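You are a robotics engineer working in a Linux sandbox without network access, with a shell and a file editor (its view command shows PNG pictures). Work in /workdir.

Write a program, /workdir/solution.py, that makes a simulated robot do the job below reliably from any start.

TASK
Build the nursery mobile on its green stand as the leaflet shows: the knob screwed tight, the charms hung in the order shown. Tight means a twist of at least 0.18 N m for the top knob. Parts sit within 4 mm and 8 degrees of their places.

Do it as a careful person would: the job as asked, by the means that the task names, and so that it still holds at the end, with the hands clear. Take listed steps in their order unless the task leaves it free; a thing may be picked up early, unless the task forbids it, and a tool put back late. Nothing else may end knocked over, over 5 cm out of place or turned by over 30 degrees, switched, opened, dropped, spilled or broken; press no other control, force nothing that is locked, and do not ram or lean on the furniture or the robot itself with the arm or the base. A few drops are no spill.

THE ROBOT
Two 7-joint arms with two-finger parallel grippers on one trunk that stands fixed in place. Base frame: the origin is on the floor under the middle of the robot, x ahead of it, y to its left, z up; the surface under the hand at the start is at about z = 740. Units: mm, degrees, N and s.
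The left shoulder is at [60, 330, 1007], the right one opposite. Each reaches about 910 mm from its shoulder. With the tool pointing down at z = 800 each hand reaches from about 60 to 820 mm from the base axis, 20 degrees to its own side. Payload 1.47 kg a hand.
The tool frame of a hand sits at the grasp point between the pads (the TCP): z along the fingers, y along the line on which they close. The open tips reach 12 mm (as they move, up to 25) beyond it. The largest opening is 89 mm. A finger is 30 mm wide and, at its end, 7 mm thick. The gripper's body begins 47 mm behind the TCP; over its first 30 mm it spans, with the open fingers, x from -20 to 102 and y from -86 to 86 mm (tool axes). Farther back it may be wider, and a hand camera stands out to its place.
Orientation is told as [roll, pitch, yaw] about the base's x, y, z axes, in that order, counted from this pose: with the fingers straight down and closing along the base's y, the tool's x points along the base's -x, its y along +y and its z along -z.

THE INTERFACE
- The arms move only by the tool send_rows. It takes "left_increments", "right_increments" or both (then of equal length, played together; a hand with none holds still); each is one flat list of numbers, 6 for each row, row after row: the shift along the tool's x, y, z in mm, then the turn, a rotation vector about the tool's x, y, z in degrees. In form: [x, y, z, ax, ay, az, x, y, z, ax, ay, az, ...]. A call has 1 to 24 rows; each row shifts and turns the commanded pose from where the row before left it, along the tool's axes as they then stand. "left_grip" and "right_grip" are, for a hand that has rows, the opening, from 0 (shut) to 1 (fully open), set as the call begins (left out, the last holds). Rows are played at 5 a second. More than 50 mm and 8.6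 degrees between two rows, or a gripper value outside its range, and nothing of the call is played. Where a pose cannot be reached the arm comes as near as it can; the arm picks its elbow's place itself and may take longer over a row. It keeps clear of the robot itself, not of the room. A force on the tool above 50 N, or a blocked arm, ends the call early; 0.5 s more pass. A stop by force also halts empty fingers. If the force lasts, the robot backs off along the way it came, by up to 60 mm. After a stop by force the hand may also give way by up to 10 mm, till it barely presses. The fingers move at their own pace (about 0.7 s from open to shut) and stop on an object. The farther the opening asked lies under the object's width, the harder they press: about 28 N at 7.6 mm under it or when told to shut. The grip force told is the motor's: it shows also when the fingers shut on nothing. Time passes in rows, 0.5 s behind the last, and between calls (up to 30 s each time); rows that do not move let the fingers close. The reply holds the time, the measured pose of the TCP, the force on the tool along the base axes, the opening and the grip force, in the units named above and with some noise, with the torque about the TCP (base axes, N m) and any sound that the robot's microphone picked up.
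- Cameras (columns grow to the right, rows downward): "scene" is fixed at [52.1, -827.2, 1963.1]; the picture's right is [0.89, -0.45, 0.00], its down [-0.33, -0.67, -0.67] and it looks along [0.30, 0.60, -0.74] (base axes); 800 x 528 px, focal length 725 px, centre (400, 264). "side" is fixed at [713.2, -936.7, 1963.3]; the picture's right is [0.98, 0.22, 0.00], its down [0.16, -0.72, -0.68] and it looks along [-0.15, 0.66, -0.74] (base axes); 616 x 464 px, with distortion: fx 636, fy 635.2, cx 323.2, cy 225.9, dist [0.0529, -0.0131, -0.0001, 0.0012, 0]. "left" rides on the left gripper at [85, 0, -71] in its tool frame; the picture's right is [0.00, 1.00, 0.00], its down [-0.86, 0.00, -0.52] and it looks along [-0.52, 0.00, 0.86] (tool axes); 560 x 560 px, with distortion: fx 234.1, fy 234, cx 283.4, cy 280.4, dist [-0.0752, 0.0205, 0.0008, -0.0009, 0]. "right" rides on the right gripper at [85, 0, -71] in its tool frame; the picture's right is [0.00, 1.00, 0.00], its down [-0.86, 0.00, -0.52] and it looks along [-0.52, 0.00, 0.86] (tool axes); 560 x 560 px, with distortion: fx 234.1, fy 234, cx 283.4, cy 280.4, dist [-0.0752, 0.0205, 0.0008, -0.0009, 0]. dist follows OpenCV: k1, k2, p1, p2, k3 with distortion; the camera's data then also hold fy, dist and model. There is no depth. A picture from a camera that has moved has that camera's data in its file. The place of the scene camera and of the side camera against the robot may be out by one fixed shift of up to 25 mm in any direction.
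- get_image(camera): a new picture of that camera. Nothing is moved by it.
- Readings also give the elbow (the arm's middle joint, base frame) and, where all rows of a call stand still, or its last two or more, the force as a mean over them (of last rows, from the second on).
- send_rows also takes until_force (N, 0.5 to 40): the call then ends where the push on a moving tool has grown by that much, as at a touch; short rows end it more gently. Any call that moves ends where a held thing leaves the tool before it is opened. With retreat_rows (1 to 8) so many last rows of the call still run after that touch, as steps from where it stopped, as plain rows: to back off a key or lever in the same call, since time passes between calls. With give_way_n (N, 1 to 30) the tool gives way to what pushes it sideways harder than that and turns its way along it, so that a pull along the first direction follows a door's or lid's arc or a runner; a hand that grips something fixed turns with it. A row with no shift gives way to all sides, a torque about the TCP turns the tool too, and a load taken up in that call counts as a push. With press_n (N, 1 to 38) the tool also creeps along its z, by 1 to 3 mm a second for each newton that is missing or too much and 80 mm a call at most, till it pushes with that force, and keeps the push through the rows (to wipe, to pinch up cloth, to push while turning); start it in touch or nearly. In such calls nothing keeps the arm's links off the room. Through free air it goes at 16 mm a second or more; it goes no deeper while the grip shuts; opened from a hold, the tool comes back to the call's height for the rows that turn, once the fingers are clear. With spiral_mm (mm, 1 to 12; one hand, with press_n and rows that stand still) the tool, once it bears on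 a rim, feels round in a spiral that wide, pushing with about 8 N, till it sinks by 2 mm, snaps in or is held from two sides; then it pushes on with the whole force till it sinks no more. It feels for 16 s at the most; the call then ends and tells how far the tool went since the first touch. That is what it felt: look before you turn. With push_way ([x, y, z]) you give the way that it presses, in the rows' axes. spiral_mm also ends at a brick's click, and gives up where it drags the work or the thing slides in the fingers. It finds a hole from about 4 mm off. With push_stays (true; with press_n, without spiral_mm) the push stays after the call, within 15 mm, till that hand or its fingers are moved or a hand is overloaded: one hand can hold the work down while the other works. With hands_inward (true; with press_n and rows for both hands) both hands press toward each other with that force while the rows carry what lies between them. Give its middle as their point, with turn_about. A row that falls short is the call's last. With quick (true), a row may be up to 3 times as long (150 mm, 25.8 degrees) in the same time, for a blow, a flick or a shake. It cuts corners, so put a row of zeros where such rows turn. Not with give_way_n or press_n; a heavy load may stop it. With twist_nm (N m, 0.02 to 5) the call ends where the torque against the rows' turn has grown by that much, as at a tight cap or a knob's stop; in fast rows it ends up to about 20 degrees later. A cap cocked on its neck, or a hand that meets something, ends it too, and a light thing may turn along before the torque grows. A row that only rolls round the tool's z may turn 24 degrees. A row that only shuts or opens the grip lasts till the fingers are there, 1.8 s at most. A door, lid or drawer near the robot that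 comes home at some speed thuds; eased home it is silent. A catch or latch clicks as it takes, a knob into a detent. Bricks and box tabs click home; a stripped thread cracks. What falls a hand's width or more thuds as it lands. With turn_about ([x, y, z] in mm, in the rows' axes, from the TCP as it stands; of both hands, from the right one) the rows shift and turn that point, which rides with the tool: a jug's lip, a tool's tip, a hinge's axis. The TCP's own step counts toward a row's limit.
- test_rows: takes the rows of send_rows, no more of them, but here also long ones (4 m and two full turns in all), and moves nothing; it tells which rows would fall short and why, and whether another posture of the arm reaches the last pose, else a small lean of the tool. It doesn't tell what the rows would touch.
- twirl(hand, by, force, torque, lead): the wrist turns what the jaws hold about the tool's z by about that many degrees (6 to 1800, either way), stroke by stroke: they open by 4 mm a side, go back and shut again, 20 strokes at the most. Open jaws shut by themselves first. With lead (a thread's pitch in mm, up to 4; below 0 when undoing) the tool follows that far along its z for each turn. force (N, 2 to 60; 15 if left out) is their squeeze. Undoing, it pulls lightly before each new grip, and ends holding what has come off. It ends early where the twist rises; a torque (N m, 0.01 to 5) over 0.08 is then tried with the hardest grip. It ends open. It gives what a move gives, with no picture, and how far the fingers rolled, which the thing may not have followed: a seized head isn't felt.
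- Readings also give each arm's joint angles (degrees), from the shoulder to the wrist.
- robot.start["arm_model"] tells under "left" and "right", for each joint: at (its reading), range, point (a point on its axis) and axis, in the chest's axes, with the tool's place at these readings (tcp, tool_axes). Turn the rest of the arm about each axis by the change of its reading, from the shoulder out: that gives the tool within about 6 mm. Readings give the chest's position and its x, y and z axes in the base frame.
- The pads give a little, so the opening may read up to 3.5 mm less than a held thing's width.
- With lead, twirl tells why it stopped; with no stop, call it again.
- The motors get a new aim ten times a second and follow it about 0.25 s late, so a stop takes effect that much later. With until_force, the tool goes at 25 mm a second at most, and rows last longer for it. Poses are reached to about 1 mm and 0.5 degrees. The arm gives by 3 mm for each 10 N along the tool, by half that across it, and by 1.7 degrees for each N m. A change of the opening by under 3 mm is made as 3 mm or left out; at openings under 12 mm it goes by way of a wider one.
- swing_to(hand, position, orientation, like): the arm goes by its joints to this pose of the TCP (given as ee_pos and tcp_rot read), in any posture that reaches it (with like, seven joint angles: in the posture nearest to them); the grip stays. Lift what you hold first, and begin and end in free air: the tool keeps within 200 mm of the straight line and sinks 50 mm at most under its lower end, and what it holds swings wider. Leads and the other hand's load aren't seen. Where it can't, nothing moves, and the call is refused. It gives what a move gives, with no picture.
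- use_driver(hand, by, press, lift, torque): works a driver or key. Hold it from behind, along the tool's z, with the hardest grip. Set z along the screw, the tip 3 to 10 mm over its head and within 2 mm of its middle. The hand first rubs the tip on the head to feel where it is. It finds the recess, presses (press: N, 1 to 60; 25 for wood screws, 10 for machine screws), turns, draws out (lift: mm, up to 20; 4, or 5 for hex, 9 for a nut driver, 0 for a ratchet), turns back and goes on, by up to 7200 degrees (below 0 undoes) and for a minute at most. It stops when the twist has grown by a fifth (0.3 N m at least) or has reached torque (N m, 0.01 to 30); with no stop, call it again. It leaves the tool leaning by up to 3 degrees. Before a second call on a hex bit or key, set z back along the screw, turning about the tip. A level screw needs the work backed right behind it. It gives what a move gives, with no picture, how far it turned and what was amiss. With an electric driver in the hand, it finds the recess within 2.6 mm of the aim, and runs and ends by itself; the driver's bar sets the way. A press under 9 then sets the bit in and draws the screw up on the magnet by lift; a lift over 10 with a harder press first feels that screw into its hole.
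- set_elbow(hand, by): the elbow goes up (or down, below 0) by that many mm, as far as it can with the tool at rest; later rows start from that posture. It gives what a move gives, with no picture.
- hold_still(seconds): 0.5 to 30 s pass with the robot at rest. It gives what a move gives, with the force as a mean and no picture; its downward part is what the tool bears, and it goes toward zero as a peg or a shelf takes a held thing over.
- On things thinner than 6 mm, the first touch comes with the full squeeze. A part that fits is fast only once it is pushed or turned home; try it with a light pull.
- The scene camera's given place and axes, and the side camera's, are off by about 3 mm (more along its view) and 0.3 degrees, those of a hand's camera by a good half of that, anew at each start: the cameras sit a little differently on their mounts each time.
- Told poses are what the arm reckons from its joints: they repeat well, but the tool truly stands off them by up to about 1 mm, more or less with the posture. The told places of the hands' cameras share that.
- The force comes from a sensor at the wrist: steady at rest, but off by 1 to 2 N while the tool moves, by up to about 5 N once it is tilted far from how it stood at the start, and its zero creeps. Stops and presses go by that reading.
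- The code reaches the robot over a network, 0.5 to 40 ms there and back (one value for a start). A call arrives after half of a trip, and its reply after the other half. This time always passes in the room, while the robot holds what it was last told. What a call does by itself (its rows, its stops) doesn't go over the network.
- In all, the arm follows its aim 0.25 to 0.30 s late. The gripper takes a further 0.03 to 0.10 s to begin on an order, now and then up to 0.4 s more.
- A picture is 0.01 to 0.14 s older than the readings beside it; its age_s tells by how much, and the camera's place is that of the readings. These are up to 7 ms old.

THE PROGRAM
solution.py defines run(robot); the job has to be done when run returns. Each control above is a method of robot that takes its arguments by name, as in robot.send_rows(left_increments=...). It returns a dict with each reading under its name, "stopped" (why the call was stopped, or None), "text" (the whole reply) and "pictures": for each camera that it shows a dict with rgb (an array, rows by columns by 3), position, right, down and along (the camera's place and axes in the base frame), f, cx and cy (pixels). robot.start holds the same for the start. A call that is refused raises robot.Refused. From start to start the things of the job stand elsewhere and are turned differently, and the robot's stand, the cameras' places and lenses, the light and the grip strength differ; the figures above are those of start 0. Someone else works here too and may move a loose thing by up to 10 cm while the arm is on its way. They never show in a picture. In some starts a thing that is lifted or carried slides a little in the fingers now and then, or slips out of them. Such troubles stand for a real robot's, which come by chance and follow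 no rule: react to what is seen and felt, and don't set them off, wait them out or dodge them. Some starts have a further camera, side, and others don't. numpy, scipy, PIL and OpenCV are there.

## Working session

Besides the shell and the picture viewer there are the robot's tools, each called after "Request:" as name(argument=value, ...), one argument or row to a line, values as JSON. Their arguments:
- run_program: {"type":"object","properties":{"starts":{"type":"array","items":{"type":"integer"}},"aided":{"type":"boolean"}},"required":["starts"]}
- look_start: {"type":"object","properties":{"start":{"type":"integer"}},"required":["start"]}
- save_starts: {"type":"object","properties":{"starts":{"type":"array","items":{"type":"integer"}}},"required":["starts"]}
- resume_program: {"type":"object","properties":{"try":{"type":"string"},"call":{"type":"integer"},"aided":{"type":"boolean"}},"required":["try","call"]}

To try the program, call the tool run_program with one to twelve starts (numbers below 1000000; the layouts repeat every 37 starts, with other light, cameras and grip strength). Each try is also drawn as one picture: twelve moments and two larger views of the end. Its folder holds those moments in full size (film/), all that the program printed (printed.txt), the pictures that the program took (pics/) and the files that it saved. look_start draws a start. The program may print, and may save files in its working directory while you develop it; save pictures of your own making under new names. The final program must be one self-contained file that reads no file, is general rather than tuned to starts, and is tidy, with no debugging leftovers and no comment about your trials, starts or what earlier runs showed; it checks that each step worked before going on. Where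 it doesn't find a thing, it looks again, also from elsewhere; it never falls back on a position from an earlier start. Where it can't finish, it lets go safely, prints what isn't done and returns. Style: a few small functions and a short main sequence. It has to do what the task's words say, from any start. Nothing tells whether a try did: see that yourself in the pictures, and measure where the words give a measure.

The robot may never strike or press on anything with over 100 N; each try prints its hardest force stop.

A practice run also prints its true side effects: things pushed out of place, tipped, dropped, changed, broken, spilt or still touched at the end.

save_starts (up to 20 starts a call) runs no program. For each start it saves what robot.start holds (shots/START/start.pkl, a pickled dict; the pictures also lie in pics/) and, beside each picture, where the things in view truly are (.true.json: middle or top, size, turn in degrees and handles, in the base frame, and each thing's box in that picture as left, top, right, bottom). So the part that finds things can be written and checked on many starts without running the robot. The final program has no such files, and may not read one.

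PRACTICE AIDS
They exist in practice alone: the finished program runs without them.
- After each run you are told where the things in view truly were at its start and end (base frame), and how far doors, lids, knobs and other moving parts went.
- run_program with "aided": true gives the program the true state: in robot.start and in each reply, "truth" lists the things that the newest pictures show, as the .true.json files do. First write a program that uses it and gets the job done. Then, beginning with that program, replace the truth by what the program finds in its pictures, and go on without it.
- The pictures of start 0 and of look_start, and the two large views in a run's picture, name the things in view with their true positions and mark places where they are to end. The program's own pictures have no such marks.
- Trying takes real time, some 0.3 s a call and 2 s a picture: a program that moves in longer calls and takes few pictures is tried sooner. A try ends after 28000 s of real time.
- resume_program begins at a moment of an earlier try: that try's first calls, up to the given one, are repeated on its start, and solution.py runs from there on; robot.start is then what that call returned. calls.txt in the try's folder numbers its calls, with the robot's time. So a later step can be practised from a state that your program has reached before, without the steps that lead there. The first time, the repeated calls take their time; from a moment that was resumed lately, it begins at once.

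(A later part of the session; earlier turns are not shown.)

```bash
cd /workdir && cat dev/p5_bench.py dev/p6_plan.py
```

```text
# ---------------------------------------------------------------- the bench

Grip = namedtuple('Grip', 'width x floor headings leans')    # floor: the height of the pads' lowest corner
ROUND, SQUARE = range(0, 360, 30), range(0, 360, 90)
FLAT, LOOSE = np.array([8, 8, 0, 0, 0, 8]), np.array([4, 4, 1.5, 3, 3, 5])    # doubts about a pose
SURE = 0.62                                                   # the score from which a match is believed
RACKED = 865.0                                                # the height of a charm in its rack


def turned(height, yaws):
    return [frame(z=height, yaw=yaw) for yaw in yaws]


class Thing:
    """Something on the table: how it looks, how it is laid out, how it is gripped and where it is.

    Its handles are pairs of a solid and the number of an axis, across which it may be pinched as it lies.
    """

    def __init__(self, name, shape, colour='', rests=(), grip=None, handles=()):
        self.name, self.shape, self.colour, self.rests = name, shape, colour, rests
        self.grip, self.handles = grip, handles
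        self.pose = self.last_seen = self.lay = None
        self.handled = self.mounted = False

    def middle(self):
        return apply(self.pose, self.shape.solids[0].mean(0))

    def racked(self):
        return self.name in CHARMS and abs(self.pose[2, 3] - RACKED) < 6 and tilt_of(self.pose) < 10

    def grasps(self):
        """The grasps with which the part can be mounted."""
        width, x, floor, headings, leans = self.grip
        return [Grasp(pads_at(frame(x, 0, floor, heading), width, lean), width, width + 22, True)
                for heading, lean in product(headings, leans)]

    def pinches(self, pose):
        """The grasps with level fingers by which the part can be picked up as it lies at a pose."""
        for (handle, axis), turn, lean in product(self.handles, (0, 180), (0, 20, 40)):
            points = apply(pose, handle)
            x, y, z = points.mean(0)
            corner = frame(x, y, max(z - 7, TABLE + 2.5), bearing(pose[:3, axis]) + turn) @ frame(lean / 7.5)
            width = round(np.ptp(points @ corner[:3, 1]))
            place = pads_at(corner, min(width, 60), lean)
            if width < 60 and gap(gripper(width + 4), place, [(self.shape, pose)]) > 0:
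                yield Grasp(inv(pose) @ place, width, width + 15, False)


def kit():
    """The stand, the hub, the knob, the arms and the charms."""
    stand = Thing('stand', STAND, 'green wood', turned(TABLE, [0]), Grip(26, 0, 128, ROUND, (0, 15, 30, 45)))
    hub = Thing('hub', HUB, 'white', turned(TABLE, range(0, 90, 10)), Grip(56, 0, 5, SQUARE, (0, 15, 30)),
                [(HUB.solids[0], axis) for axis in range(3)])
    knob = Thing('knob', KNOB, 'white', turned(TABLE, [0]), Grip(28, 0, 9.5, ROUND, (0, 15, 30)), [(KNOB.solids[0], 2)])
    arms = [Thing('arm', ARM, 'green', turned(770, range(-60, 61, 6)), Grip(12, 41.5, -6, [0], (0, 10, 20, 30)),
                  [(box((-7, 7), (-6, 6), (0, 8)), 0), (ARM.solids[0], 0), (box((88, 104), (-12, 12), (0, 8)), 0)])
            for _ in range(4)]
    charms = [Thing(name, shape, name, (), Grip(16, 0, 4.5, [0], (15, 25, 35, 45)), [(lathe((1.5, -42), (1.5, 0)), 2)])
              for name, shape in CHARMS.items()]
    return stand, hub, knob, arms, charms


class Bench:
    """The two hands and what is known of the things on the table."""

    def __init__(self, robot):
        self.left, self.right = self.hands = Hand(robot, 'left'), Hand(robot, 'right')
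        self.stand, self.hub, self.knob, self.arms, self.charms = kit()
        self.leaflet = Thing('leaflet', LEAFLET, 'white', turned(TABLE, range(-20, 21, 4)))
        self.rack, self.board, self.wall = Thing('rack', RACK), Thing('board', BOARD), Thing('wall', WALL)
        self.parts = [self.hub, *self.arms, self.knob, *self.charms]
        self.things = [self.stand, *self.parts, self.leaflet, self.rack, self.board, self.wall]
        self.area = self.site = None
        self.tight = False

    def around(self, *left_out):
        """The (shape, pose) pairs of all other things whose place is known."""
        return [(t.shape, t.pose) for t in self.things if t.pose is not None and t not in left_out]

    def covers(self, thing):
        """What may hide a thing; one can see through most of the rack, and the board lies under things."""
        return self.around(thing, self.rack, self.board)

    def other(self, hand):
        return self.right if hand is self.left else self.left

    def holder(self, part):
        return next((hand for hand in self.hands if hand.load is part), None)

    def park(self, hand):
        """Takes a hand out of the other's way; a load stays over the table."""
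        rest = tool(540 if hand.load else 280, 420 * hand.sign, 1100)
        if distance(hand.pose, rest) > 30:
            hand.travel(rest)

    def wake(self):
        """Brings both hands over the table, elbows up, and calibrates their cameras."""
        for hand in self.hands if self.left.pose[1, 3] < 150 else self.hands[::-1]:
            hand.grip(89)
            hand.swing(tool(510, 330 * hand.sign, 1090, 0, 15))
        for hand in self.hands:
            for y in (330, 250, 400):
                hand.travel(tool(620, y * hand.sign, 1090, 0, 50))
                if hand.calibrate():
                    break

    def survey(self):
        """Pictures of the whole table, each part of it from two sides."""
        views = []
        for hand, ys in ((self.right, [-330]), (self.left, [380, 70])):
            for y, (x, lean) in product(ys, ((620, 50), (510, 15))):
                hand.travel(tool(x, y, 1090, 0, lean))
                views.append(hand.look())
            self.park(hand)
        return views

    def look_around(self, spot):
        """Nearer pictures of one spot of the table, from as many sides as a hand can get to."""
        hand = min(self.hands, key=lambda h: norm(spot - h.shoulder) + 200 * bool(h.load))
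        self.park(self.other(hand))
        views = []
        for side in range(45, 360, 90):
            x, y, _ = apply(frame(*spot, hand.azimuth(frame(*spot)) + side), (130, 0, 0))
            pose = frame(x, min(y, self.area[3] - 120), 0, hand.azimuth(frame(x, y))) @ tool(-64, 0, 1030, 0, 15)
            pose = raised(pose, max(0, -hand.headroom(pose)))
            if hand.effort(pose) < 1 and gap(gripper(89), pose, self.around()) > 10:
                hand.travel(pose)
                views.append(hand.look())
        return views

    def find(self, views, thing, count=2, cell=2.5, area=None):
        """The matches of a thing, laid out as it should be, that are apart from each other; the best first."""
        covers = self.covers(thing)
        found = []
        for view in views:
            for guess in guesses(view, thing.shape, thing.colour.replace(' wood', ''), thing.rests,
                                 area or self.area, covers, count, cell):
                score, pose = match([view], thing.shape, thing.colour, guess, [4 * cell, 4 * cell, 0, 0, 0, 10],
                                    covers=covers, spread=1.6 * cell)
                core = apply(pose, thing.shape.core)
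                found.append((score * np.any([v.coloured(core, thing.colour, covers) for v in views], 0).mean(), pose))
        return apart(found, thing.shape)

    def place(self, views, thing, least=SURE, **search):
        """Sets a thing's pose if it is seen laid out as it should be, and tells whether it is."""
        found = self.find(views, thing, **search)
        thing.pose = found[0][1] if found and found[0][0] > least else None
        return thing.pose is not None

    def search(self, views, part, area, count):
        """The matches of a part that may lie any way at all; the best first."""
        alike = [(t.shape, t.pose) for t in self.things
                 if t.pose is not None and (part.colour in t.colour or t is self.leaflet)]
        poses = tumbled_guesses(colour_field(views, part.colour, alike, area), part.shape, area, count)
        poses += [self.stand.pose @ KNOB_START] * (part is self.knob)
        found = [match(views, part.shape, part.colour, pose, [4, 4, 4, 8, 8, 8], covers=self.covers(part)) for pose in poses]
        return apart([(score + 0.02 * pose[2, 2], pose) for score, pose in found], part.shape)

    def locate(self, part, views=()):
        """Finds a part that has fallen or been laid down: roughly in these views, then from near."""
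        part.pose, part.handled = None, True
        rough = [pose for score, pose in self.search(views, part, self.area, 20)[:2] if score > 0.3] if views else []
        spots = [apply(pose, part.shape.core.mean(0)) for pose in rough] + [part.last_seen] * (part.last_seen is not None)
        for spot in spots:
            area = max(spot[0] - 250, self.area[0] - 20), spot[0] + 250, spot[1] - 250, spot[1] + 250
            near = self.look_around(spot)
            found = self.search(near, part, area, 30) if len(near) > 1 else []
            if found and found[0][0] > SURE - 0.07:
                pose = found[0][1]
                part.pose = squared(pose) if part in self.arms else level(pose) if tilt_of(pose) < 6 else pose
                part.last_seen = part.middle()
                return
        raise Trouble(f'the {part.name} is not to be seen')

    def find_table(self, views):
        """The table's front edge, the wall at its left end, and the leaflet."""
        xs, ys = np.arange(250.0, 900, 5), np.arange(-600.0, 900, 5)
        wood = np.any([v.coloured(box(xs, ys, [TABLE]), 'wood') for v in views], 0).reshape(len(xs), -1)
        front, left = xs[wood.sum(1) > 0.4 * wood.sum(1).max()][0], ys[wood.sum(0) > 20][-1]
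        self.area, self.wall.pose = (front, 900, -600, left), frame(0, left, TABLE)
        if not self.place(views, self.leaflet, 0.3, count=1, cell=5, area=(650, 950, 0, left)):
            raise Trouble('the leaflet is not to be seen')

    def find_mobile(self, views):
        """The stand, and with it whatever is mounted on it."""
        mounted = [(part, part.pose) for part in self.parts if part.mounted]
        for part, _ in mounted:
            part.pose = None
        seen = self.place(views, self.stand, 0.45)
        for part, pose in mounted:
            part.pose = pose
        if not seen:
            raise Trouble('the stand is not to be seen')
        if mounted:
            starts = turned(890, yaw_of(self.hub.pose) + np.arange(-42, 43, 6))
            self.move_mobile(max((match([view], HUB, 'white green', frame(*self.stand.pose[:2, 3]) @ start, [2, 2, 0, 0, 0, 4])
                                  for view in views for start in starts), key=itemgetter(0))[1])

    def move_mobile(self, hub):
        """Takes the stand and all that is mounted along with a new pose of the hub."""
        change = level(hub) @ inv(level(self.hub.pose))
        for part in self.parts:
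            if part.mounted:
                part.pose = change @ part.pose
        self.hub.pose, self.stand.pose = hub, at_height(level(hub), TABLE)

    def find_arms(self, views, arms):
        """The arms on their board, which lies under them."""
        found = [pose for score, pose in self.find(views, arms[0], count=6) if score > SURE][:len(arms)]
        for arm, pose in zip(arms, found):
            arm.pose = pose
        if len(found) == 4 or found and self.board.pose is None:
            middle = np.mean(found, 0) @ frame(56.5)
            self.board.pose = frame(*middle[:2, 3], TABLE, yaw_of(middle))

    def find_charms(self, views, charms):
        """The full rack by its row of beads, and the charms in its slots by their colours."""
        row = Thing('row of charms', BEAD_ROW, ' '.join(CHARMS), turned(RACKED, range(-45, 46, 3)))
        if not any(charm.handled for charm in self.charms) and self.place(views, row):
            self.rack.pose = row.pose
        if self.rack.pose is None:
            raise Trouble('the rack is not to be seen')
        for charm in charms:
            share, pose = max(((colour_share(views, apply(slot, BEAD.core), charm.colour, ()), slot)
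                               for slot in (self.rack.pose @ frame(y=y) for y in SLOTS)), key=itemgetter(0))
            charm.pose = pose if share > 0.4 else None

    def take_stock(self):
        """Looks over the table and finds everything anew."""
        views = self.survey()
        loose = [part for part in self.parts if not part.mounted and not self.holder(part)]
        for thing in (*loose, self.stand, self.leaflet):
            thing.pose = None
        self.find_table(views)
        self.find_mobile(views)
        self.find_charms(views, [charm for charm in self.charms if charm in loose])
        if arms := [arm for arm in self.arms if not arm.handled]:
            self.find_arms(views, arms)
        for part in (self.knob, self.hub):
            if not part.handled:
                self.place(views, part)
        for part in loose:
            if part.pose is None:
                self.locate(part, views)

    def sees(self, views, thing, doubt=FLAT, axes=np.eye(3)):
        """Refines a thing's pose from these views; tells whether it is seen where it should be."""
        shape = BEAD if thing.racked() else thing.shape
        if shape in (STAND, KNOB, BEAD) and tilt_of(thing.pose) < 10:
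            doubt = doubt * (1, 1, 1, 1, 1, 0)
        steps = np.diag(np.where(doubt > 10, doubt, np.minimum(doubt, 4)))
        changes = [np.zeros(6)] + [sign * step for step in steps if step.any() for sign in (1, -1)]
        score, pose = best_of((match(views, shape, thing.colour, nudged(thing.pose, change, thing.pose[:3, :3]), doubt,
                                     axes, self.covers(thing), spread=5) for change in changes), 0.74)
        if score > SURE and thing is self.hub and thing.mounted:
            self.move_mobile(pose)
        elif score > SURE:
            thing.pose = pose
        return score > SURE

    def sight(self, views, thing, *doubts):
        if not self.sees(views, thing, *doubts):
            raise Trouble(f'the {thing.name} is not where it should be')


# ---------------------------------------------------------------- planning

HOOKS = {'heart': 180, 'moon': 90, 'cloud': 0, 'star': -90}    # clockwise from above, as on the leaflet
MOBILE = Shape([lathe((138, 85), (138, 215))], spacing=10)     # the room that the finished mobile takes
HARD = 4.0                                                     # a plan that costs more is not tried
SLOPES = [UP, *(0.8 * circle(1, count=8))]                     # the ways down to a part
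TURNS = Rotation.random(3000, np.random.default_rng(0)).as_matrix()


def cheapest(options, further):
    """The least (cost, option), where the slow further cost is worked out only as needed."""
    least, best = np.inf, None
    for cost, option in sorted(options, key=itemgetter(0)):
        if cost >= min(least - 0.05, 3 * HARD):
            break
        cost += further(option)
        if cost < least:
            least, best = cost, option
    return least, best


def reach(hand, part, grasp, place):
    """The cost for a hand of holding a part at a place, and over it."""
    lowest = part.grip.floor if part.shape is STAND else part.shape.skin[:, 2].min()
    pose = place @ grasp.pose
    return (max(hand.effort(pose), hand.effort(raised(pose, CLEAR - lowest - place[2, 3])))
            + (lean_of(pose) / 85) ** 2 + excess(lean_of(pose), 50, 62) + (hand.twist(pose) / 400) ** 2)


def nearest_goal(hand, part, grasp, goals):
    """The least (cost, goal) of mounting a part so held."""
    return min(((reach(hand, part, grasp, goal) if grasp.proper else np.inf, goal) for goal in goals), key=itemgetter(0))


def access(bench, hand, part, grasp, place):
    """The (cost, slope) of the best straight way down to a part's place and up again, between the other things."""
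    others, pose = bench.around(part), place @ grasp.pose

    def crowding(slope):
        room = min(gap(gripper(grasp.opening), raised(pose, z, slope), others) for z in (10, 40, 80, 120, 160, 200))
        if part.shape is not STAND and place[2, 3] < RACKED - 10:
            swept = np.vstack([apply(raised(place, z, slope), part.shape.skin[::3]) for z in range(40, 200, 8)])
            room = min(room, *(shape.gaps(apply(inv(other), swept)).min() + 3 for shape, other in others))
        return excess(-room, -11, -3)

    return cheapest(((0 if slope is UP else 0.8 + hand.effort(raised(pose, 240, slope)), slope) for slope in SLOPES), crowding)


def meeting(holds):
    """The least (cost, pose) of a part in the air that two hands hold by these (hand, grasp) pairs."""
    middle = np.mean([grasp.pose[:3, 3] for _, grasp in holds], 0)
    strains = sum((np.arccos(TURNS @ grasp.pose[:3, 2] @ (0.3, -0.74 * hand.sign, -0.6)) / 1.2) ** 4 for hand, grasp in holds)

    def pose(turn):
        return np.vstack([np.c_[turn, (560, 0, 1080) - turn @ middle], (0, 0, 0, 1)])

    def effort(place):
        return sum(hand.effort(place @ grasp.pose) + excess(abs(hand.twist(place @ grasp.pose)), 95, 135)
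                   for hand, grasp in holds)

    return cheapest(((strain, pose(turn)) for strain, turn in zip(strains, TURNS) if strain < 1.2), effort)


def passing(bench, giver, part, pinch, goals):
    """The least (cost, grasp) with which the other hand can take a part over and mount it."""
    taker = bench.other(giver)

    def further(grasp):
        room = gap(gripper(pinch.opening), pinch.pose, [(gripper(grasp.opening), grasp.pose @ frame(z=-z)) for z in (0, 40)])
        return excess(-room, -10, -3) + (meeting([(giver, pinch), (taker, grasp)])[0] if room > 1 else HARD)

    options = [(nearest_goal(taker, part, grasp, goals)[0], grasp) for grasp in part.grasps()]
    return cheapest((option for option in options if option[0] < 2), further)


def plan_pick(bench, part, goals):
    """The best (hand, grasp) for a loose part: to mount it, else to hand it over, else to lay it down anew."""
    grasps = [grasp for grasp in (*part.grasps(), *part.pinches(part.pose))
              if apply(part.pose @ grasp.pose, gripper(grasp.width).skin)[:, 2].min() > TABLE + 1]
    options = []
    for hand, grasp in product(bench.hands, grasps):
        if (cost := reach(hand, part, grasp, part.pose)) < HARD:
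            onward = nearest_goal(hand, part, grasp, goals)[0]
            options.append((cost + min(onward, 2.5), (hand, grasp, cost, onward > 2.5)))

    def further(option):
        hand, grasp, cost, indirect = option
        crowding = access(bench, hand, part, grasp, part.pose)[0]
        if cost + crowding > HARD or indirect and part is bench.stand:
            return np.inf
        return crowding + (min(passing(bench, hand, part, grasp, goals)[0], 2.5) if indirect else 0)

    best = cheapest(options, further)[1]
    if best is None:
        raise Trouble(f'no hand can get at the {part.name}')
    return best[:2]


def free_spot(bench, hand):
    """Where to lay a hand's load: clear of all else and of the mobile's site, and in reach of the other hand."""
    part, helper = hand.load, bench.other(hand)
    lay = frame(z=TABLE - apply(part.lay, part.shape.skin)[:, 2].min()) @ part.lay
    lay[:2, 3] -= apply(lay, part.shape.core.mean(0))[:2]
    pinches = list(part.pinches(lay))[:6]
    others = bench.around(part) + [(STAND, bench.site), (MOBILE, raised(bench.site, -85))]
    spots = box(np.arange(bench.area[0] + 75, 820, 25), np.arange(-400, 500, 25), [TABLE + 10])
    options = []
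    for x, y, _ in spots[np.min([shape.gaps(apply(inv(pose), spots)) for shape, pose in others], 0) > 45]:
        for place in (frame(x, y, 0, yaw) @ lay for yaw in range(0, 360, 45)):
            if (cost := reach(hand, part, hand.grasp, place)) < 2:
                cost += min(2.5, *(reach(helper, part, pinch, place) for pinch in pinches)) + (wrap(yaw_of(place)) / 250) ** 2
                options.append((cost + excess(bench.area[0] - x, -140, -70), place))
    cost, place = cheapest(options, lambda p: excess(-gap(part.shape, p, others), -45, -15) + excess(
        -min(gap(gripper(89), raised(p @ hand.grasp.pose, z), others) for z in (0, 80, 160)), -20, -3))
    if cost > 2 * HARD:
        raise Trouble(f'there is no room to lay the {part.name} down')
    return place


def sockets(hub):
    return [level(hub @ frame(yaw=yaw) @ SOCKET) for yaw in SQUARE]


def socket_for(hub, charm):
    return level(hub) @ frame(yaw=HOOKS[charm.name]) @ SOCKET


def hook(arm, charm, out=0.0):
    """Where a charm hangs on an arm, or that far out of its fork; all the charms face one way."""
    return level(arm @ HOOK) @ frame(out, yaw=-HOOKS[charm.name])


def beside(arm, charm):
    """Where a charm comes down past the end of its arm."""
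    return hook(arm, charm, 35) if HOOKS[charm.name] % 180 == 0 else hook(arm, charm, 30) @ frame(-32)


def in_the_way(bench, site):
    """The loose parts that lie too near a site."""
    return [part for part, least in ((bench.hub, 120), (bench.knob, 175))
            if part.pose is not None and norm((part.pose - site)[:2, 3]) < least]


def site_cost(bench, site):
    """How hard it is to build the mobile with its stand at this pose."""
    def least(part, goal):
        return min(reach(hand, part, grasp, goal) + (0 if part.pose is None else reach(hand, part, grasp, part.pose))
                   for hand in bench.hands for grasp in part.grasps())

    def room(shape, pose, *things):
        return gap(shape, pose, [(thing.shape, thing.pose) for thing in things if thing.pose is not None])

    inset, hub = site[0, 3] - bench.area[0], site @ HUB_SEAT
    cost = (excess(-inset, -85, -70) + 0.6 * excess(-inset, -175, -70) + excess(-room(MOBILE, site, bench.wall), -70, -30)
            + excess(-room(MOBILE, site, bench.leaflet), -55, -25) + excess(-room(MOBILE, site, bench.rack), -65, -35)
            + min(hand.effort(site @ frame(z=260) @ tool(0, 0, 0)) for hand in bench.hands) + 1.2 * len(in_the_way(bench, site)))
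    if distance(site, bench.stand.pose) > 1:
        cost += excess(-room(STAND, site, bench.board), -25, -10)
    if cost < HARD:
        cost += sum(least(bench.arms[0], socket) for socket in sockets(hub)) / 2
        for charm in bench.charms:
            down = beside(socket_for(hub, charm), charm)
            cost += min(least(charm, down), HARD) + excess(-room(charm.shape, down, bench.rack, bench.leaflet), -35, -20)
    return cost


def choose_site(bench):
    """Where the stand should be, turned as the mobile will face: where it is, if that will do."""
    def site(x, y):
        return frame(x, y, TABLE, bench.left.azimuth(frame(x, y)) + 47)

    here = site(*bench.stand.pose[:2, 3])
    others = [site(x, y) for x in range(int(bench.area[0]) + 85, 780, 20) for y in range(-160, 400, 20)]
    options = [(0, here)] + [(1.5 + distance(here, other) / 250, other) for other in others]
    return cheapest(options, lambda option: site_cost(bench, option))[1]
```

```bash
cd /workdir && cat dev/p7_steps.py dev/dbg.py dev/x_fix.py; cat mk.sh mkx.sh lg.sh; cat dev/t.py dev/ed.py
```

```text
# ---------------------------------------------------------------- handling

def check_load(hand):
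    """Measures how the part sits in the fingers, in which it may have slid."""
    part, view = hand.load, hand.look(at_load=True)
    guess = view.tool @ hand.held
    axes = frame(yaw=heading_of(view.tool))[:3, :3]
    doubt = [3, 0.4, 1 if part.name in CHARMS else 3, 1, 4, 1]
    starts = (nudged(guess, np.array([0, 0, -slide, 0, pitch, 0]), axes) for pitch in (0, 7, -7) for slide in (0, 4, 8, 12))
    support, pose = best_of((fit([view], part.shape, start, doubt, axes, spread=6) for start in starts), 0.72)
    if support > 0.5:
        hand.held = inv(view.tool) @ pose


def close_on(hand, part, grasp):
    """Brings the open fingers round a part, or onto what it lies on, and shuts them."""
    goal = part.pose @ grasp.pose
    hand.feel(goal + (hand.pose - goal) * 15 / distance(hand.pose, goal), within=0.6)
    if not hand.move(goal, pace=2.5, until_force=4.5):
        if distance(hand.pose, goal) > 7:
            raise Trouble(f'the {hand.side} hand met something at the {part.name}')
        goal = raised(goal, hand.pose[2, 3] - goal[2, 3] + 1)
    hand.settle(goal, 0.5)
    hand.grip(0)
    if not hand.holds(grasp.width):
        raise Trouble(f'the fingers did not close on the {part.name}')
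    hand.load, hand.grasp, hand.held = part, grasp, inv(hand.pose) @ part.pose
    hand.held[1, 3] = inv(grasp.pose)[1, 3]
    part.lay, part.pose = np.eye(4) if grasp.proper else part.pose, None


def unrack(hand):
    """Lifts a charm off its rack's fork and draws it out; one that catches is left there."""
    lifted = raised(hand.pose @ hand.held, 8)
    try:
        hand.feel(lifted @ inv(hand.held))
        hand.feel(lifted @ frame(-34) @ inv(hand.held))
    except Trouble:
        hand.load = None
        raise


def pick(bench, part, hand, grasp):
    """Looks at a loose part, from far and from near, and picks it up."""
    bench.park(bench.other(hand))
    hand.grip(grasp.opening)
    if not part.handled:
        bench.sight([hand.look_at(part.pose @ grasp.pose, part.middle())], part)
    slope = access(bench, hand, part, grasp, part.pose)[1]
    hand.travel(hand.above(part.pose @ grasp.pose, slope))
    hand.way_out, part.handled, racked = slope, True, part.racked()
    hand.feel(raised(part.pose @ grasp.pose, min(65, hand.pose[2, 3] - (part.pose @ grasp.pose)[2, 3]), slope))
    bench.sight([hand.look()], part)
    hand.settle(raised(part.pose @ grasp.pose, 45, slope), 1.0)
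    close_on(hand, part, grasp)
    if racked:
        unrack(hand)


def hand_over(bench, giver, grasp):
    """Holds the load up between the hands, where the other one takes it with this grasp."""
    part, taker = giver.load, bench.other(giver)
    taker.grip(grasp.opening)
    pose = meeting([(giver, giver.grasp), (taker, grasp)])[1]
    before = grasp.pose @ frame(z=-130)
    pose = raised(pose, -min(0, giver.headroom(pose @ inv(giver.held)), taker.headroom(pose @ before)))
    giver.travel(pose @ inv(giver.held))
    taker.travel(pose @ before)
    taker.feel(pose @ grasp.pose @ frame(z=-60))
    giver.settle(pose @ inv(giver.held), 1.0)
    views = [hand.look(at_load=True) for hand in (giver, taker)]
    for view, other in zip(views, (taker, giver)):
        view.near.append((gripper(round(other.opening)), other.pose))
    doubt = np.array([3, 3, 3, 4, 4, 4])
    doubt[3 + part.handles[0][1]] = 15
    part.pose = giver.pose @ giver.held
    try:
        bench.sight(views, part, doubt, part.pose[:3, :3])
        taker.settle(part.pose @ grasp.pose @ frame(z=-50), 1.0)
        close_on(taker, part, grasp)
    except Trouble:
        taker.grip(grasp.opening)
        taker.move(taker.pose @ frame(z=-100))
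        raise
    finally:
        part.pose = None
    giver.load = None
    giver.grip(giver.grasp.opening)
    giver.move(giver.pose @ frame(z=-100), pace=15)
    bench.park(giver)


def lower(hand, goal, beyond=2.5, force=3.5):
    """Lowers the load to a pose until it bears; returns how far above that pose it stands."""
    hand.move(raised(goal, -beyond) @ inv(hand.held), pace=2, until_force=force)
    return (hand.pose @ hand.held)[2, 3] - goal[2, 3]


def release(hand, mounted=True):
    part, hand.load = hand.load, None
    part.pose, part.mounted = hand.pose @ hand.held, mounted
    part.last_seen = part.middle()
    hand.grip(hand.grasp.opening - 4)
    hand.move(raised(hand.pose, 40), pace=10)


def lay_down(bench, hand):
    """Lays the load on a free spot of the table; returns it."""
    part, place = hand.load, free_spot(bench, hand)
    hand.travel(hand.above(place @ inv(hand.held)))
    hand.feel(raised(place, 25) @ inv(hand.held))
    lower(hand, place, beyond=6)
    release(hand, mounted=False)
    return part


def fetch(bench, part, goals):
    """Gets a part into a hand that can mount it at one of the goals; returns the hand and that goal."""
    for hand in bench.hands:
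        if hand.load not in (None, part):
            bench.locate(lay_down(bench, hand))
    for _ in range(4):
        if not bench.holder(part):
            pick(bench, part, *plan_pick(bench, part, goals))
        hand = bench.holder(part)
        cost, goal = nearest_goal(hand, part, hand.grasp, goals)
        if cost < 3:
            return hand, goal
        cost, grasp = passing(bench, hand, part, hand.grasp, goals)
        if cost < 3:
            hand_over(bench, hand, grasp)
        else:
            bench.locate(lay_down(bench, hand))
    raise Trouble(f'no hand can bring the {part.name} to its place')


def seat(hand, goal, over):
    """Sets the load, from over mm higher, into its seat, feeling for the hole if it bears on a rim."""
    hand.travel(hand.above(goal @ inv(hand.held)))
    hand.feel(raised(goal, over + 12) @ inv(hand.held))
    check_load(hand)
    hand.settle(raised(goal, over + 3) @ inv(hand.held), 0.3)
    if lower(hand, goal) > 4 and lower(hand, goal, force=8) > 4:
        hand.send(np.zeros((5, 6)), press_n=7, spiral_mm=3, push_way=(-hand.pose[2, :3]).tolist())
        if (hand.pose @ hand.held)[2, 3] - goal[2, 3] > 4:
            raise Trouble(f'the {hand.load.name} does not go into its seat')


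def confirm(bench, hand, part):
    """Checks that a part has stayed where it was put, from more sides if one look leaves doubt."""
    if not (bench.sees([hand.look_at(hand.pose, part.middle())], part, LOOSE)
            or bench.sees(bench.look_around(part.middle()), part, LOOSE)):
        part.mounted &= part is bench.knob    # a knob whose thread has caught must not be pulled at
        raise Trouble(f'the {part.name} has not stayed in its place')


# ---------------------------------------------------------------- the steps

ATTEMPTS = 8    # how often the table is looked over anew before the job is given up


def set_stand(bench):
    """Step 1: the stand, moved only if the mobile cannot be built where it is."""
    stand, bench.site = bench.stand, choose_site(bench)
    for part in in_the_way(bench, bench.site):
        hand, _ = fetch(bench, part, [part.pose])
        bench.locate(lay_down(bench, hand))
    if distance(bench.site, stand.pose) > 1:
        start = stand.pose
        hand, goal = fetch(bench, stand, [frame(*bench.site[:3, 3], yaw_of(start))])
        passed = [goal + share * (start - goal) for share in np.linspace(0, 1, 12)]
        lift = 12 if min(gap(STAND, pose, bench.around()) for pose in passed) > 10 else 55
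        hand.move(raised(hand.pose, lift + 5), pace=8)
        hand.move(raised(goal, lift) @ inv(hand.held), pace=20)
        check_load(hand)
        hand.move(raised(goal, -8) @ inv(hand.held), pace=3, until_force=9)
        release(hand, mounted=False)
        stand.pose = frame(*stand.pose[:2, 3], TABLE)
        confirm(bench, hand, stand)
    stand.pose = frame(*stand.pose[:3, 3], yaw_of(bench.site))


def fit_hub(bench):
    """Step 2: the hub onto the post."""
    hub, stand = bench.hub, bench.stand
    hand, goal = fetch(bench, hub, [stand.pose @ HUB_SEAT @ frame(yaw=yaw) for yaw in SQUARE])
    views = [hand.look_at(goal @ inv(hand.held), goal[:3, 3])]
    bench.sight(views, stand)
    stand.pose = fit(views, POST, stand.pose, [1.5, 1.5, 0, 0, 0, 0])[1]
    seat(hand, frame(*(stand.pose @ HUB_SEAT)[:3, 3], yaw_of(goal)), 39)
    release(hand)
    hub.pose = stand.pose @ HUB_SEAT
    confirm(bench, hand, hub)


def arm_in(bench, socket):
    return next((arm for arm in bench.arms if arm.mounted and distance(arm.pose @ HOOK, socket @ HOOK) < 60), None)


def fit_arm(bench):
    """Step 3: the loose arm nearest to the post into the free socket farthest from the board."""
    hub = bench.hub
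    arm = min((a for a in bench.arms if not a.mounted),
              key=lambda a: 0 if a.pose is None else distance(a.pose @ frame(41.5), hub.pose))
    free = [k for k, socket in enumerate(sockets(hub.pose)) if arm_in(bench, socket) is None]
    k = max(free, key=lambda k: distance(sockets(hub.pose)[k], bench.board.pose))
    hand, goal = fetch(bench, arm, [sockets(hub.pose)[k]])
    bench.sight([hand.look_at(goal @ inv(hand.held), hub.middle())], hub, LOOSE)
    seat(hand, sockets(hub.pose)[k], 18)
    release(hand)
    confirm(bench, hand, arm)


def start_knob(bench):
    """Step 4: the knob onto the stud, turned until its thread holds."""
    knob, stand = bench.knob, bench.stand
    hand, goal = fetch(bench, knob, [stand.pose @ KNOB_START @ frame(yaw=yaw) for yaw in ROUND])
    bench.sight([hand.look_at(goal @ inv(hand.held), bench.hub.middle())], bench.hub, LOOSE)
    seat(hand, frame(*bench.hub.pose[:2, 3], goal[2, 3], yaw_of(goal) + 70 - hand.twist(goal @ inv(hand.held))), 3)
    start = hand.pose @ hand.held
    hand.move(*(start @ frame(z=-0.5 - turn / 240, yaw=-turn) @ inv(hand.held) for turn in range(7, 141, 7)))
    if hand.move(raised(hand.pose, 4), pace=0.5, until_force=3.5):
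        raise Trouble('the thread of the knob has not caught')
    release(hand)
    confirm(bench, hand, knob)


def tighten_knob(bench):
    """Step 4, continued: the knob screwed down until the wrist feels the torque."""
    knob = bench.knob

    def upright(hand):
        return pads_at(frame(*knob.pose[:3, 3], hand.azimuth(knob.pose)) @ frame(z=knob.grip.floor), knob.grip.width, 0)

    hand = min(bench.hands, key=lambda h: h.effort(h.above(upright(h))))
    bench.park(bench.other(hand))
    hand.grip(knob.grip.width + 22)
    hand.travel(hand.above(upright(hand)))
    bench.sight([hand.look()], knob, LOOSE)
    hand.feel(upright(hand), within=0.4)
    for _ in range(6):
        hand.note(hand.robot.twirl(hand=hand.side, by=720, torque=0.26, lead=1.5))
        if hand.stopped:
            break
    tight = 'torque asked' in (hand.stopped or '')
    hand.grip(knob.grip.width + 22)
    hand.move(raised(hand.pose, 40), pace=10)
    knob.pose = bench.stand.pose @ KNOB_SEAT
    confirm(bench, hand, knob)
    if not tight:
        raise Trouble('the knob is not tight')
    bench.tight = True


def place_of(bench, charm):
    return hook(socket_for(bench.hub.pose, charm), charm)


def thread_in(bench, hand, charm):
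    """Brings a charm down past the end of its arm and slides its stem into the fork; returns its place."""
    arm = arm_in(bench, socket_for(bench.hub.pose, charm))
    views = [hand.look_at(hook(arm.pose, charm, 35) @ inv(hand.held), apply(arm.pose, (50, 0, 8)))]
    bench.hub.pose = at_height(level(bench.hub.pose), 890)
    bench.sight(views, bench.hub)
    arm.pose = socket_for(bench.hub.pose, charm)
    bench.sight(views, arm, np.array([0.3, 0.3, 0, 0, 0, 3]))
    hand.travel(hand.above(beside(arm.pose, charm) @ inv(hand.held)))
    hand.feel(raised(beside(arm.pose, charm), 17) @ inv(hand.held))
    check_load(hand)
    hand.feel(raised(hook(arm.pose, charm, 28), 17) @ inv(hand.held), within=0.5)
    try:
        hand.feel(raised(hook(arm.pose, charm), 17) @ inv(hand.held), force=3.5, within=0.6)
    except Trouble:
        hand.move(*(raised(place, 17) @ inv(hand.held) for place in (hook(arm.pose, charm, 30), beside(arm.pose, charm))), pace=5)
        raise
    return hook(arm.pose, charm)


def hang_charm(bench, charm):
    """Step 5: a charm into the fork of its arm; one that already hangs there is only set straight."""
    goal = place_of(bench, charm)
    hanging = charm.pose is not None and distance(charm.pose, goal) < 22
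    hand, _ = fetch(bench, charm, [goal if hanging else beside(socket_for(bench.hub.pose, charm), charm)])
    if hanging:
        hand.feel(raised(hand.pose, 6))
        hand.feel(raised(goal, 6) @ inv(hand.held), force=3.5, within=0.6)
    else:
        goal = thread_in(bench, hand, charm)
    lower(hand, goal, beyond=4)
    release(hand)
    charm.pose = goal
    confirm(bench, hand, charm)


def inspect(bench):
    """Looks at the mobile from all sides; a charm that is out of its place counts as not hung."""
    views = bench.look_around(bench.hub.middle())
    bench.sight(views, bench.hub)
    for arm in bench.arms:
        bench.sight(views, arm, np.array([0.5, 0.5, 0.5, 1, 1, 2]))
    for charm in bench.charms:
        place = hook(arm_in(bench, socket_for(bench.hub.pose, charm)).pose, charm)
        charm.mounted = (bench.sees(views, charm, LOOSE) and distance(charm.pose, place) < 3.2
                         and norm(turn_between(charm.pose, place)) < 6.5)
        if not charm.mounted:
            print(f'the {charm.name} is out of its place')
    if not all(charm.mounted for charm in bench.charms):
        raise Trouble('the mobile is not finished')


def build(bench):
    """The leaflet's steps that are still to do, in their order."""
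    if not bench.hub.mounted:
        set_stand(bench)
        fit_hub(bench)
    while not all(arm.mounted for arm in bench.arms):
        fit_arm(bench)
    if not bench.knob.mounted:
        start_knob(bench)
    if not bench.tight:
        tighten_knob(bench)
    for charm in bench.charms:
        if not charm.mounted:
            hang_charm(bench, charm)
    inspect(bench)


def back_off(bench):
    """Takes both hands gently out of the work; a load that is caught there is let go."""
    for hand in bench.hands:
        for _ in range(3):
            with suppress(Trouble):
                if hand.headroom(hand.pose) < -3:
                    if not hand.load:
                        hand.grip(hand.opening + 12)
                    if not hand.move(hand.above(hand.pose, hand.way_out), pace=10, until_force=6 + 10 * (hand.load is bench.stand)):
                        hand.load = None
                        continue
                bench.park(hand)
                break


def finish(bench):
    """Lays down what is still held, parks the hands and tells what is not done."""
    for hand in bench.hands:
        with suppress(Trouble):
            if hand.load:
                lay_down(bench, hand)
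    back_off(bench)
    for part in bench.parts:
        if not part.mounted:
            print(f'not done: the {part.name} is not in its place')
    if not bench.tight:
        print('not done: the knob is not tight')


def run(robot):
    bench = Bench(robot)
    bench.wake()
    for _ in range(ATTEMPTS):
        try:
            bench.take_stock()
            build(bench)
            break
        except (Trouble, robot.Refused) as trouble:
            print(trouble)
            back_off(bench)
    finish(bench)


# ================= development logging (not part of the final program)
import pickle as _pk, traceback as _tb, time as _tm, sys as _sys
np.set_printoptions(suppress=True, precision=1, linewidth=200)
_L = open('log.txt', 'w'); _shots = []; _S = dict(t=0, n=0, truth={}, bench=None, calls=0)
def _log(*a): print('%6.1f c%d' % (_S['t'], _S['calls']), *a, file=_L, flush=True)
def _show(p): return np.r_[p[:3, 3], Rotation.from_matrix(p[:3, :3]).as_euler('xyz', degrees=True)[::-1]]
class _Robot:
    def __init__(s, r): s.r = r; s.start = r.start; s.Refused = r.Refused; s.truth(r.start)
    def truth(s, rep):
        t = rep.get('truth')
        if isinstance(t, dict): t = t.get('things', t)
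        if t: _S['truth'] = t
    def __getattr__(s, name):
        def call(**k):
            rep = getattr(s.r, name)(**k); _S['calls'] += 1
            _S['t'] = rep.get('time_s', _S['t']); s.truth(rep)
            if name == 'get_image':
                b = _S['bench']; h = b.left if k['camera'] == 'left' else b.right
                _shots.append(dict(pic=rep['pictures'][k['camera']], opening=h.opening, offset=h.offset, wood=h.wood, truth=rep.get('truth'), side=h.side,
                                   things=[(t.name, None if t.pose is None else t.pose.copy(), t.mounted) for t in b.things], load=h.load and h.load.name, held=None if h.held is None else h.held.copy()))
                return rep
            side = k.get('hand') or ('left' if 'left_increments' in k else 'right')
            opts = {a: v for a, v in k.items() if not a.endswith('increments')}
            if rep.get('stopped') or name != 'send_rows' or 'press_n' in k or VERBOSE:
                _log('   ', name, side, opts if name != 'swing_to' else '', np.array(rep[side + '_ee_pos']), 'F', rep[side + '_contact_force'], 'w', rep[side + '_gripper_width'], 'J', np.round(rep[side + '_joint angles']).astype(int), (rep.get('stopped') or '')[:90],
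                     *[l for l in rep['text'].split('\n') if 'first touch' in l])
            _S['elbow'] = max(_S.get('elbow', 0), rep['left_elbow'][1])
            if 'short' in rep['text']: _log('    SHORT', side, np.array(rep[side + '_ee_pos']), np.round(rep[side + '_joint angles']).astype(int), [l[:160] for l in rep['text'].split('\n') if 'short' in l])
            if 'sound' in rep['text'] or 'heard' in rep['text']: _log('    SOUND', [l[:160] for l in rep['text'].split('\n') if 'sound' in l or 'heard' in l])
            return rep
        return call
VERBOSE = False
def _wrap(owner, name, after):
    f = owner[name] if isinstance(owner, dict) else getattr(owner, name)
    def g(*a, **k):
        before = after(a, k, None, None)
        r = f(*a, **k); after(a, k, r, before or True); return r
    if isinstance(owner, dict): owner[name] = g
    else: setattr(owner, name, g)
def _a_fit(a, k, r, b):
    if b is not None: _S['fit'] = r
def _a_best(a, k, r, b):
    if b is not None: _S['best'] = r
def _a_match(a, k, r, b):
    if b is not None: _S['match'] = r
def _a_refit(a, k, r, b):
    if b is None: return [a[2].pose.copy()]
    _log('  refit #%d' % (len(_shots) - 1), a[2].name, 'score %.2f' % _S['best'][0], _show(_S['best'][1]), 'd', _show(inv(b[0]) @ _S['best'][1]))
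def _a_load(a, k, r, b):
    if b is None: return [a[0].held.copy()]
    _log('  load #%d' % (len(_shots) - 1), a[0].load.name, 'w', a[0].opening, 'sup %.2f' % _S['best'][0], 'd', _show(inv(b[0]) @ a[0].held))
def _a_plan(a, k, r, b):
    if b is None: return [_tm.process_time()]
    _log(' plan', a[1].name, _show(a[1].pose), r[0].side, 'proper' if r[1].proper else 'PINCH', 'lean %.0f twist %.0f cpu %.1f' % (lean_of(a[1].pose @ r[1].pose), r[0].twist(a[1].pose @ r[1].pose), _tm.process_time() - b[0]))
def _a_locate(a, k, r, b):
    if b is not None: _log(' LOCATE #%d' % (len(_shots) - 1), a[1].name, _show(a[1].pose))
def _a_search(a, k, r, b):
    if b is not None: _log('  search', a[2].name, len(a[1]), 'views', *['%.2f %s' % (s, np.round(p[:3, 3])) for s, p in r[:2]])
def _a_over(a, k, r, b):
    _log(' HANDOVER', a[1].side, 'begins' if b is None else 'done')
def _a_spot(a, k, r, b):
    if b is not None: _log(' LAYDOWN', a[1].load.name, _show(r))
def _a_close(a, k, r, b):
    if b is not None: _log('  grip', a[0].side, 'w', a[0].opening, 'of', a[2].width, 'at', _show(a[0].pose), 'slope', np.array(a[0].way_out))
def _a_site(a, k, r, b):
    if b is not None: _log(' site', _show(r)[:4], 'cost %.1f' % site_cost(a[0], r), 'front', a[0].area[0])
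def _a_lower(a, k, r, b):
    if b is not None: _log('  lower %.1f' % r)
def _a_stock(a, k, r, b):
    if b is not None: _log(' stock', *['%s %s' % (t.name, np.round(_show(t.pose)[:4]).astype(int)) for t in a[0].things if t.pose is not None])
def _a_init(a, k, r, b): _S['bench'] = a[0]
def _a_cal(a, k, r, b):
    if b is not None: _log('  calibrate', a[0].side, a[0].offset, '%.2f' % _S['fit'][0])
def _a_trouble(a, k, r, b):
    if b is not None: _log('TROUBLE #%d' % (len(_shots) - 1), a[1:], [f.name for f in _tb.extract_stack()[:-2] if f.name[0] != '_' and f.name not in ('g', 'run', '<module>')][-4:], 'last match %.2f' % _S.get('match', [0])[0])
_g = globals()
for _o, _n, _f in ((_g, 'fit', _a_fit), (_g, 'match', _a_match), (_g, 'best_of', _a_best), (Bench, 'sees', _a_refit), (_g, 'check_load', _a_load), (_g, 'plan_pick', _a_plan), (Bench, 'locate', _a_locate), (Bench, 'search', _a_search), (_g, 'hand_over', _a_over), (_g, 'free_spot', _a_spot), (_g, 'close_on', _a_close), (_g, 'choose_site', _a_site), (_g, 'lower', _a_lower),
                   (Bench, '__init__', _a_init), (Bench, 'take_stock', _a_stock), (Hand, 'calibrate', _a_cal), (Trouble, '__init__', _a_trouble)): _wrap(_o, _n, _f)
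_run = run
def run(robot):
    t0 = _tm.process_time()
    try:
        _run(_Robot(robot)); _log('END')
    except Exception:
        _log('EXC', _tb.format_exc()[-700:]); print(_tb.format_exc()[-150:])
    finally:
        _log('cpu %.0f s, %d pictures, elbow y %.0f' % (_tm.process_time() - t0, len(_shots), _S['elbow']))
        for s in _shots: s['pic'] = dict(s['pic'], rgb=cv2.imencode('.jpg', s['pic']['rgb'], [cv2.IMWRITE_JPEG_QUALITY, 98, cv2.IMWRITE_JPEG_SAMPLING_FACTOR, cv2.IMWRITE_JPEG_SAMPLING_FACTOR_444])[1])
        _pk.dump(_shots, open('shots.pkl', 'wb'))

ATTEMPTS = 12
_fetch = fetch; _done = set(); _rng = np.random.default_rng()
_P = dict(arm=0.45, knob=0.6, hub=0.3, heart=0.45, moon=0.45, cloud=0.45, star=0.45, stand=0)
def fetch(bench, part, goals):
    hand, goal = _fetch(bench, part, goals)
    if part not in _done:
        _done.add(part)
        if _rng.random() < _P[part.name]:
            p0 = hand.above(hand.pose); p1 = hand.above(goal @ inv(hand.held)); share = _rng.uniform(0, 1) ** 1.5
            p = p1.copy() if share > .5 else p0.copy(); p[:2, 3] = p0[:2, 3] + share * (p1 - p0)[:2, 3]
            p[0, 3] = max(p[0, 3], bench.area[0] + 110)
            hand.travel(p)
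            part.last_seen = hand.pose[:3, 3]; hand.load = None; hand.grip(60); hand.grip(0)
            raise Trouble(f'FIXTURE {part.name} at {part.last_seen.round()}')
    return hand, goal
#!/bin/sh
cd /workdir
cat dev/p[1-9]_*.py > solution.py
[ "$1" = final ] || cat dev/dbg.py >> solution.py
python3 -m py_compile solution.py && wc -l solution.py
#!/bin/sh
cd /workdir; cat dev/p[1-9]_*.py dev/dbg.py dev/x_$1.py > solution.py; python3 -m py_compile solution.py
#!/bin/bash
for d in $(ls -d /workdir/runs/$1_start$3* | sort -V); do echo "== $(basename $d)"; grep -hE "TROUBLE|EXC|SHORT|Error|spiral|LOCATE|HANDOVER.*done|LAYDOWN|PINCH|cpu .* s,|line [0-9]" $d/log.txt | sed -E "s/\{'press_n[^}]*\}/spiral/; s/J \[[^]]*\]//; s/stopped in row.*the (left|right) tool went//; s/'build', //; s/last match.*//; s/ +/ /g; s/^ ?[0-9.]+ c/c/; s/, elbow.*//" | uniq -f1 -w 20 | cut -c1-150 | head -${2:-8}; done
import pickle,sys,time,glob,json
for f in sorted(glob.glob('/workdir/dev/p[1-6]_*.py')): exec(open(f).read())
np.set_printoptions(suppress=True,precision=2,linewidth=200)
def load(run):
    return {s['name']: s for s in pickle.load(open(glob.glob(f'/workdir/runs/{run}*/shots.pkl')[0], 'rb'))}
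def mk(s,off=(0,0,0),wood=None):
    r=s['read'];p=s['pic']['position']
    h=min(('left','right'),key=lambda h:np.linalg.norm(np.array(r[h+'_ee_pos'])-p))
    return View(s['pic'],r[h+'_gripper_width'],np.array(off,float),wood)
def draw(v,items,k=3,pad=14,label='',size=None):
    pts=[]
    for shape,pose in items:
        p,_=shape.outline(apply(inv(pose),v.eye[:3,3])); w=apply(pose,p); s=v.shows(w); pts.append(v.project(w[s]))
    a=np.vstack(pts)
    if len(a)==0: a=np.array([[100,100.],[400,400]])
    lo=np.maximum(a.min(0).astype(int)-pad,0);hi=np.minimum(a.max(0).astype(int)+pad,560)
    if size: k=min(size/(hi-lo))
    im=cv2.resize((v.rgb[lo[1]:hi[1],lo[0]:hi[0]]*255).astype(np.uint8),None,fx=k,fy=k,interpolation=cv2.INTER_CUBIC)
    for q in a: cv2.circle(im,tuple((((q-lo+.5)*k-.5)*16).round().astype(int)),14,(255,0,0),-1,cv2.LINE_AA,4)
    cv2.putText(im,label,(2,11),0,0.4,(255,255,0),1)
    return im
def sheet(ims,cols,fn='/workdir/tmp/a.png'):
    h=max(i.shape[0] for i in ims);w=max(i.shape[1] for i in ims)
    W=np.zeros((h*((len(ims)+cols-1)//cols),w*cols,3),np.uint8)
    for k,i in enumerate(ims): W[k//cols*h:k//cols*h+i.shape[0],k%cols*w:k%cols*w+i.shape[1]]=i
    cv2.imwrite(fn,W[...,::-1])
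def show(p): return np.r_[p[:3,3],Rotation.from_matrix(p[:3,:3]).as_euler('xyz',degrees=True)[::-1]]

def surveys():
    out={}
    for f in sorted(glob.glob('/workdir/runs/009_*')+glob.glob('/workdir/runs/01[01]_*'),key=lambda f:int(f.split('start')[1])):
        out[int(f.split('start')[1])]={s['name']:s for s in pickle.load(open(f+'/shots.pkl','rb'))}
    return out
def truth(n):
    T={}
    for f in glob.glob(f'/workdir/shots/{n%37}/pics/000_*.true.json'):
        for x in json.load(open(f))['things']:
            l=T.setdefault(x['name'],[])
            if not any(y['centre']==x['centre'] for y in l): l.append(x)
    return T

SH={'stand':STAND,'hub':HUB,'knob':KNOB,'arm':ARM,'leaflet':LEAFLET,'rack':RACK,'board':BOARD,'wall':WALL,**CHARMS}
def shots(run):
    S=pickle.load(open(glob.glob(f'/workdir/runs/{run}/shots.pkl')[0],'rb'))
    for s in S: s['pic']['rgb']=cv2.imdecode(s['pic']['rgb'],1)
    return S
def vw(s): return View(s['pic'],s['opening'],s['offset'],s['wood'])
def sub(fn,a,b):
    fn='/workdir/dev/'+fn
    import glob; fn=glob.glob(fn+'*')[0]
    s=open(fn).read(); assert s.count(a)==1,(fn,a,s.count(a)); open(fn,'w').write(s.replace(a,b))
```

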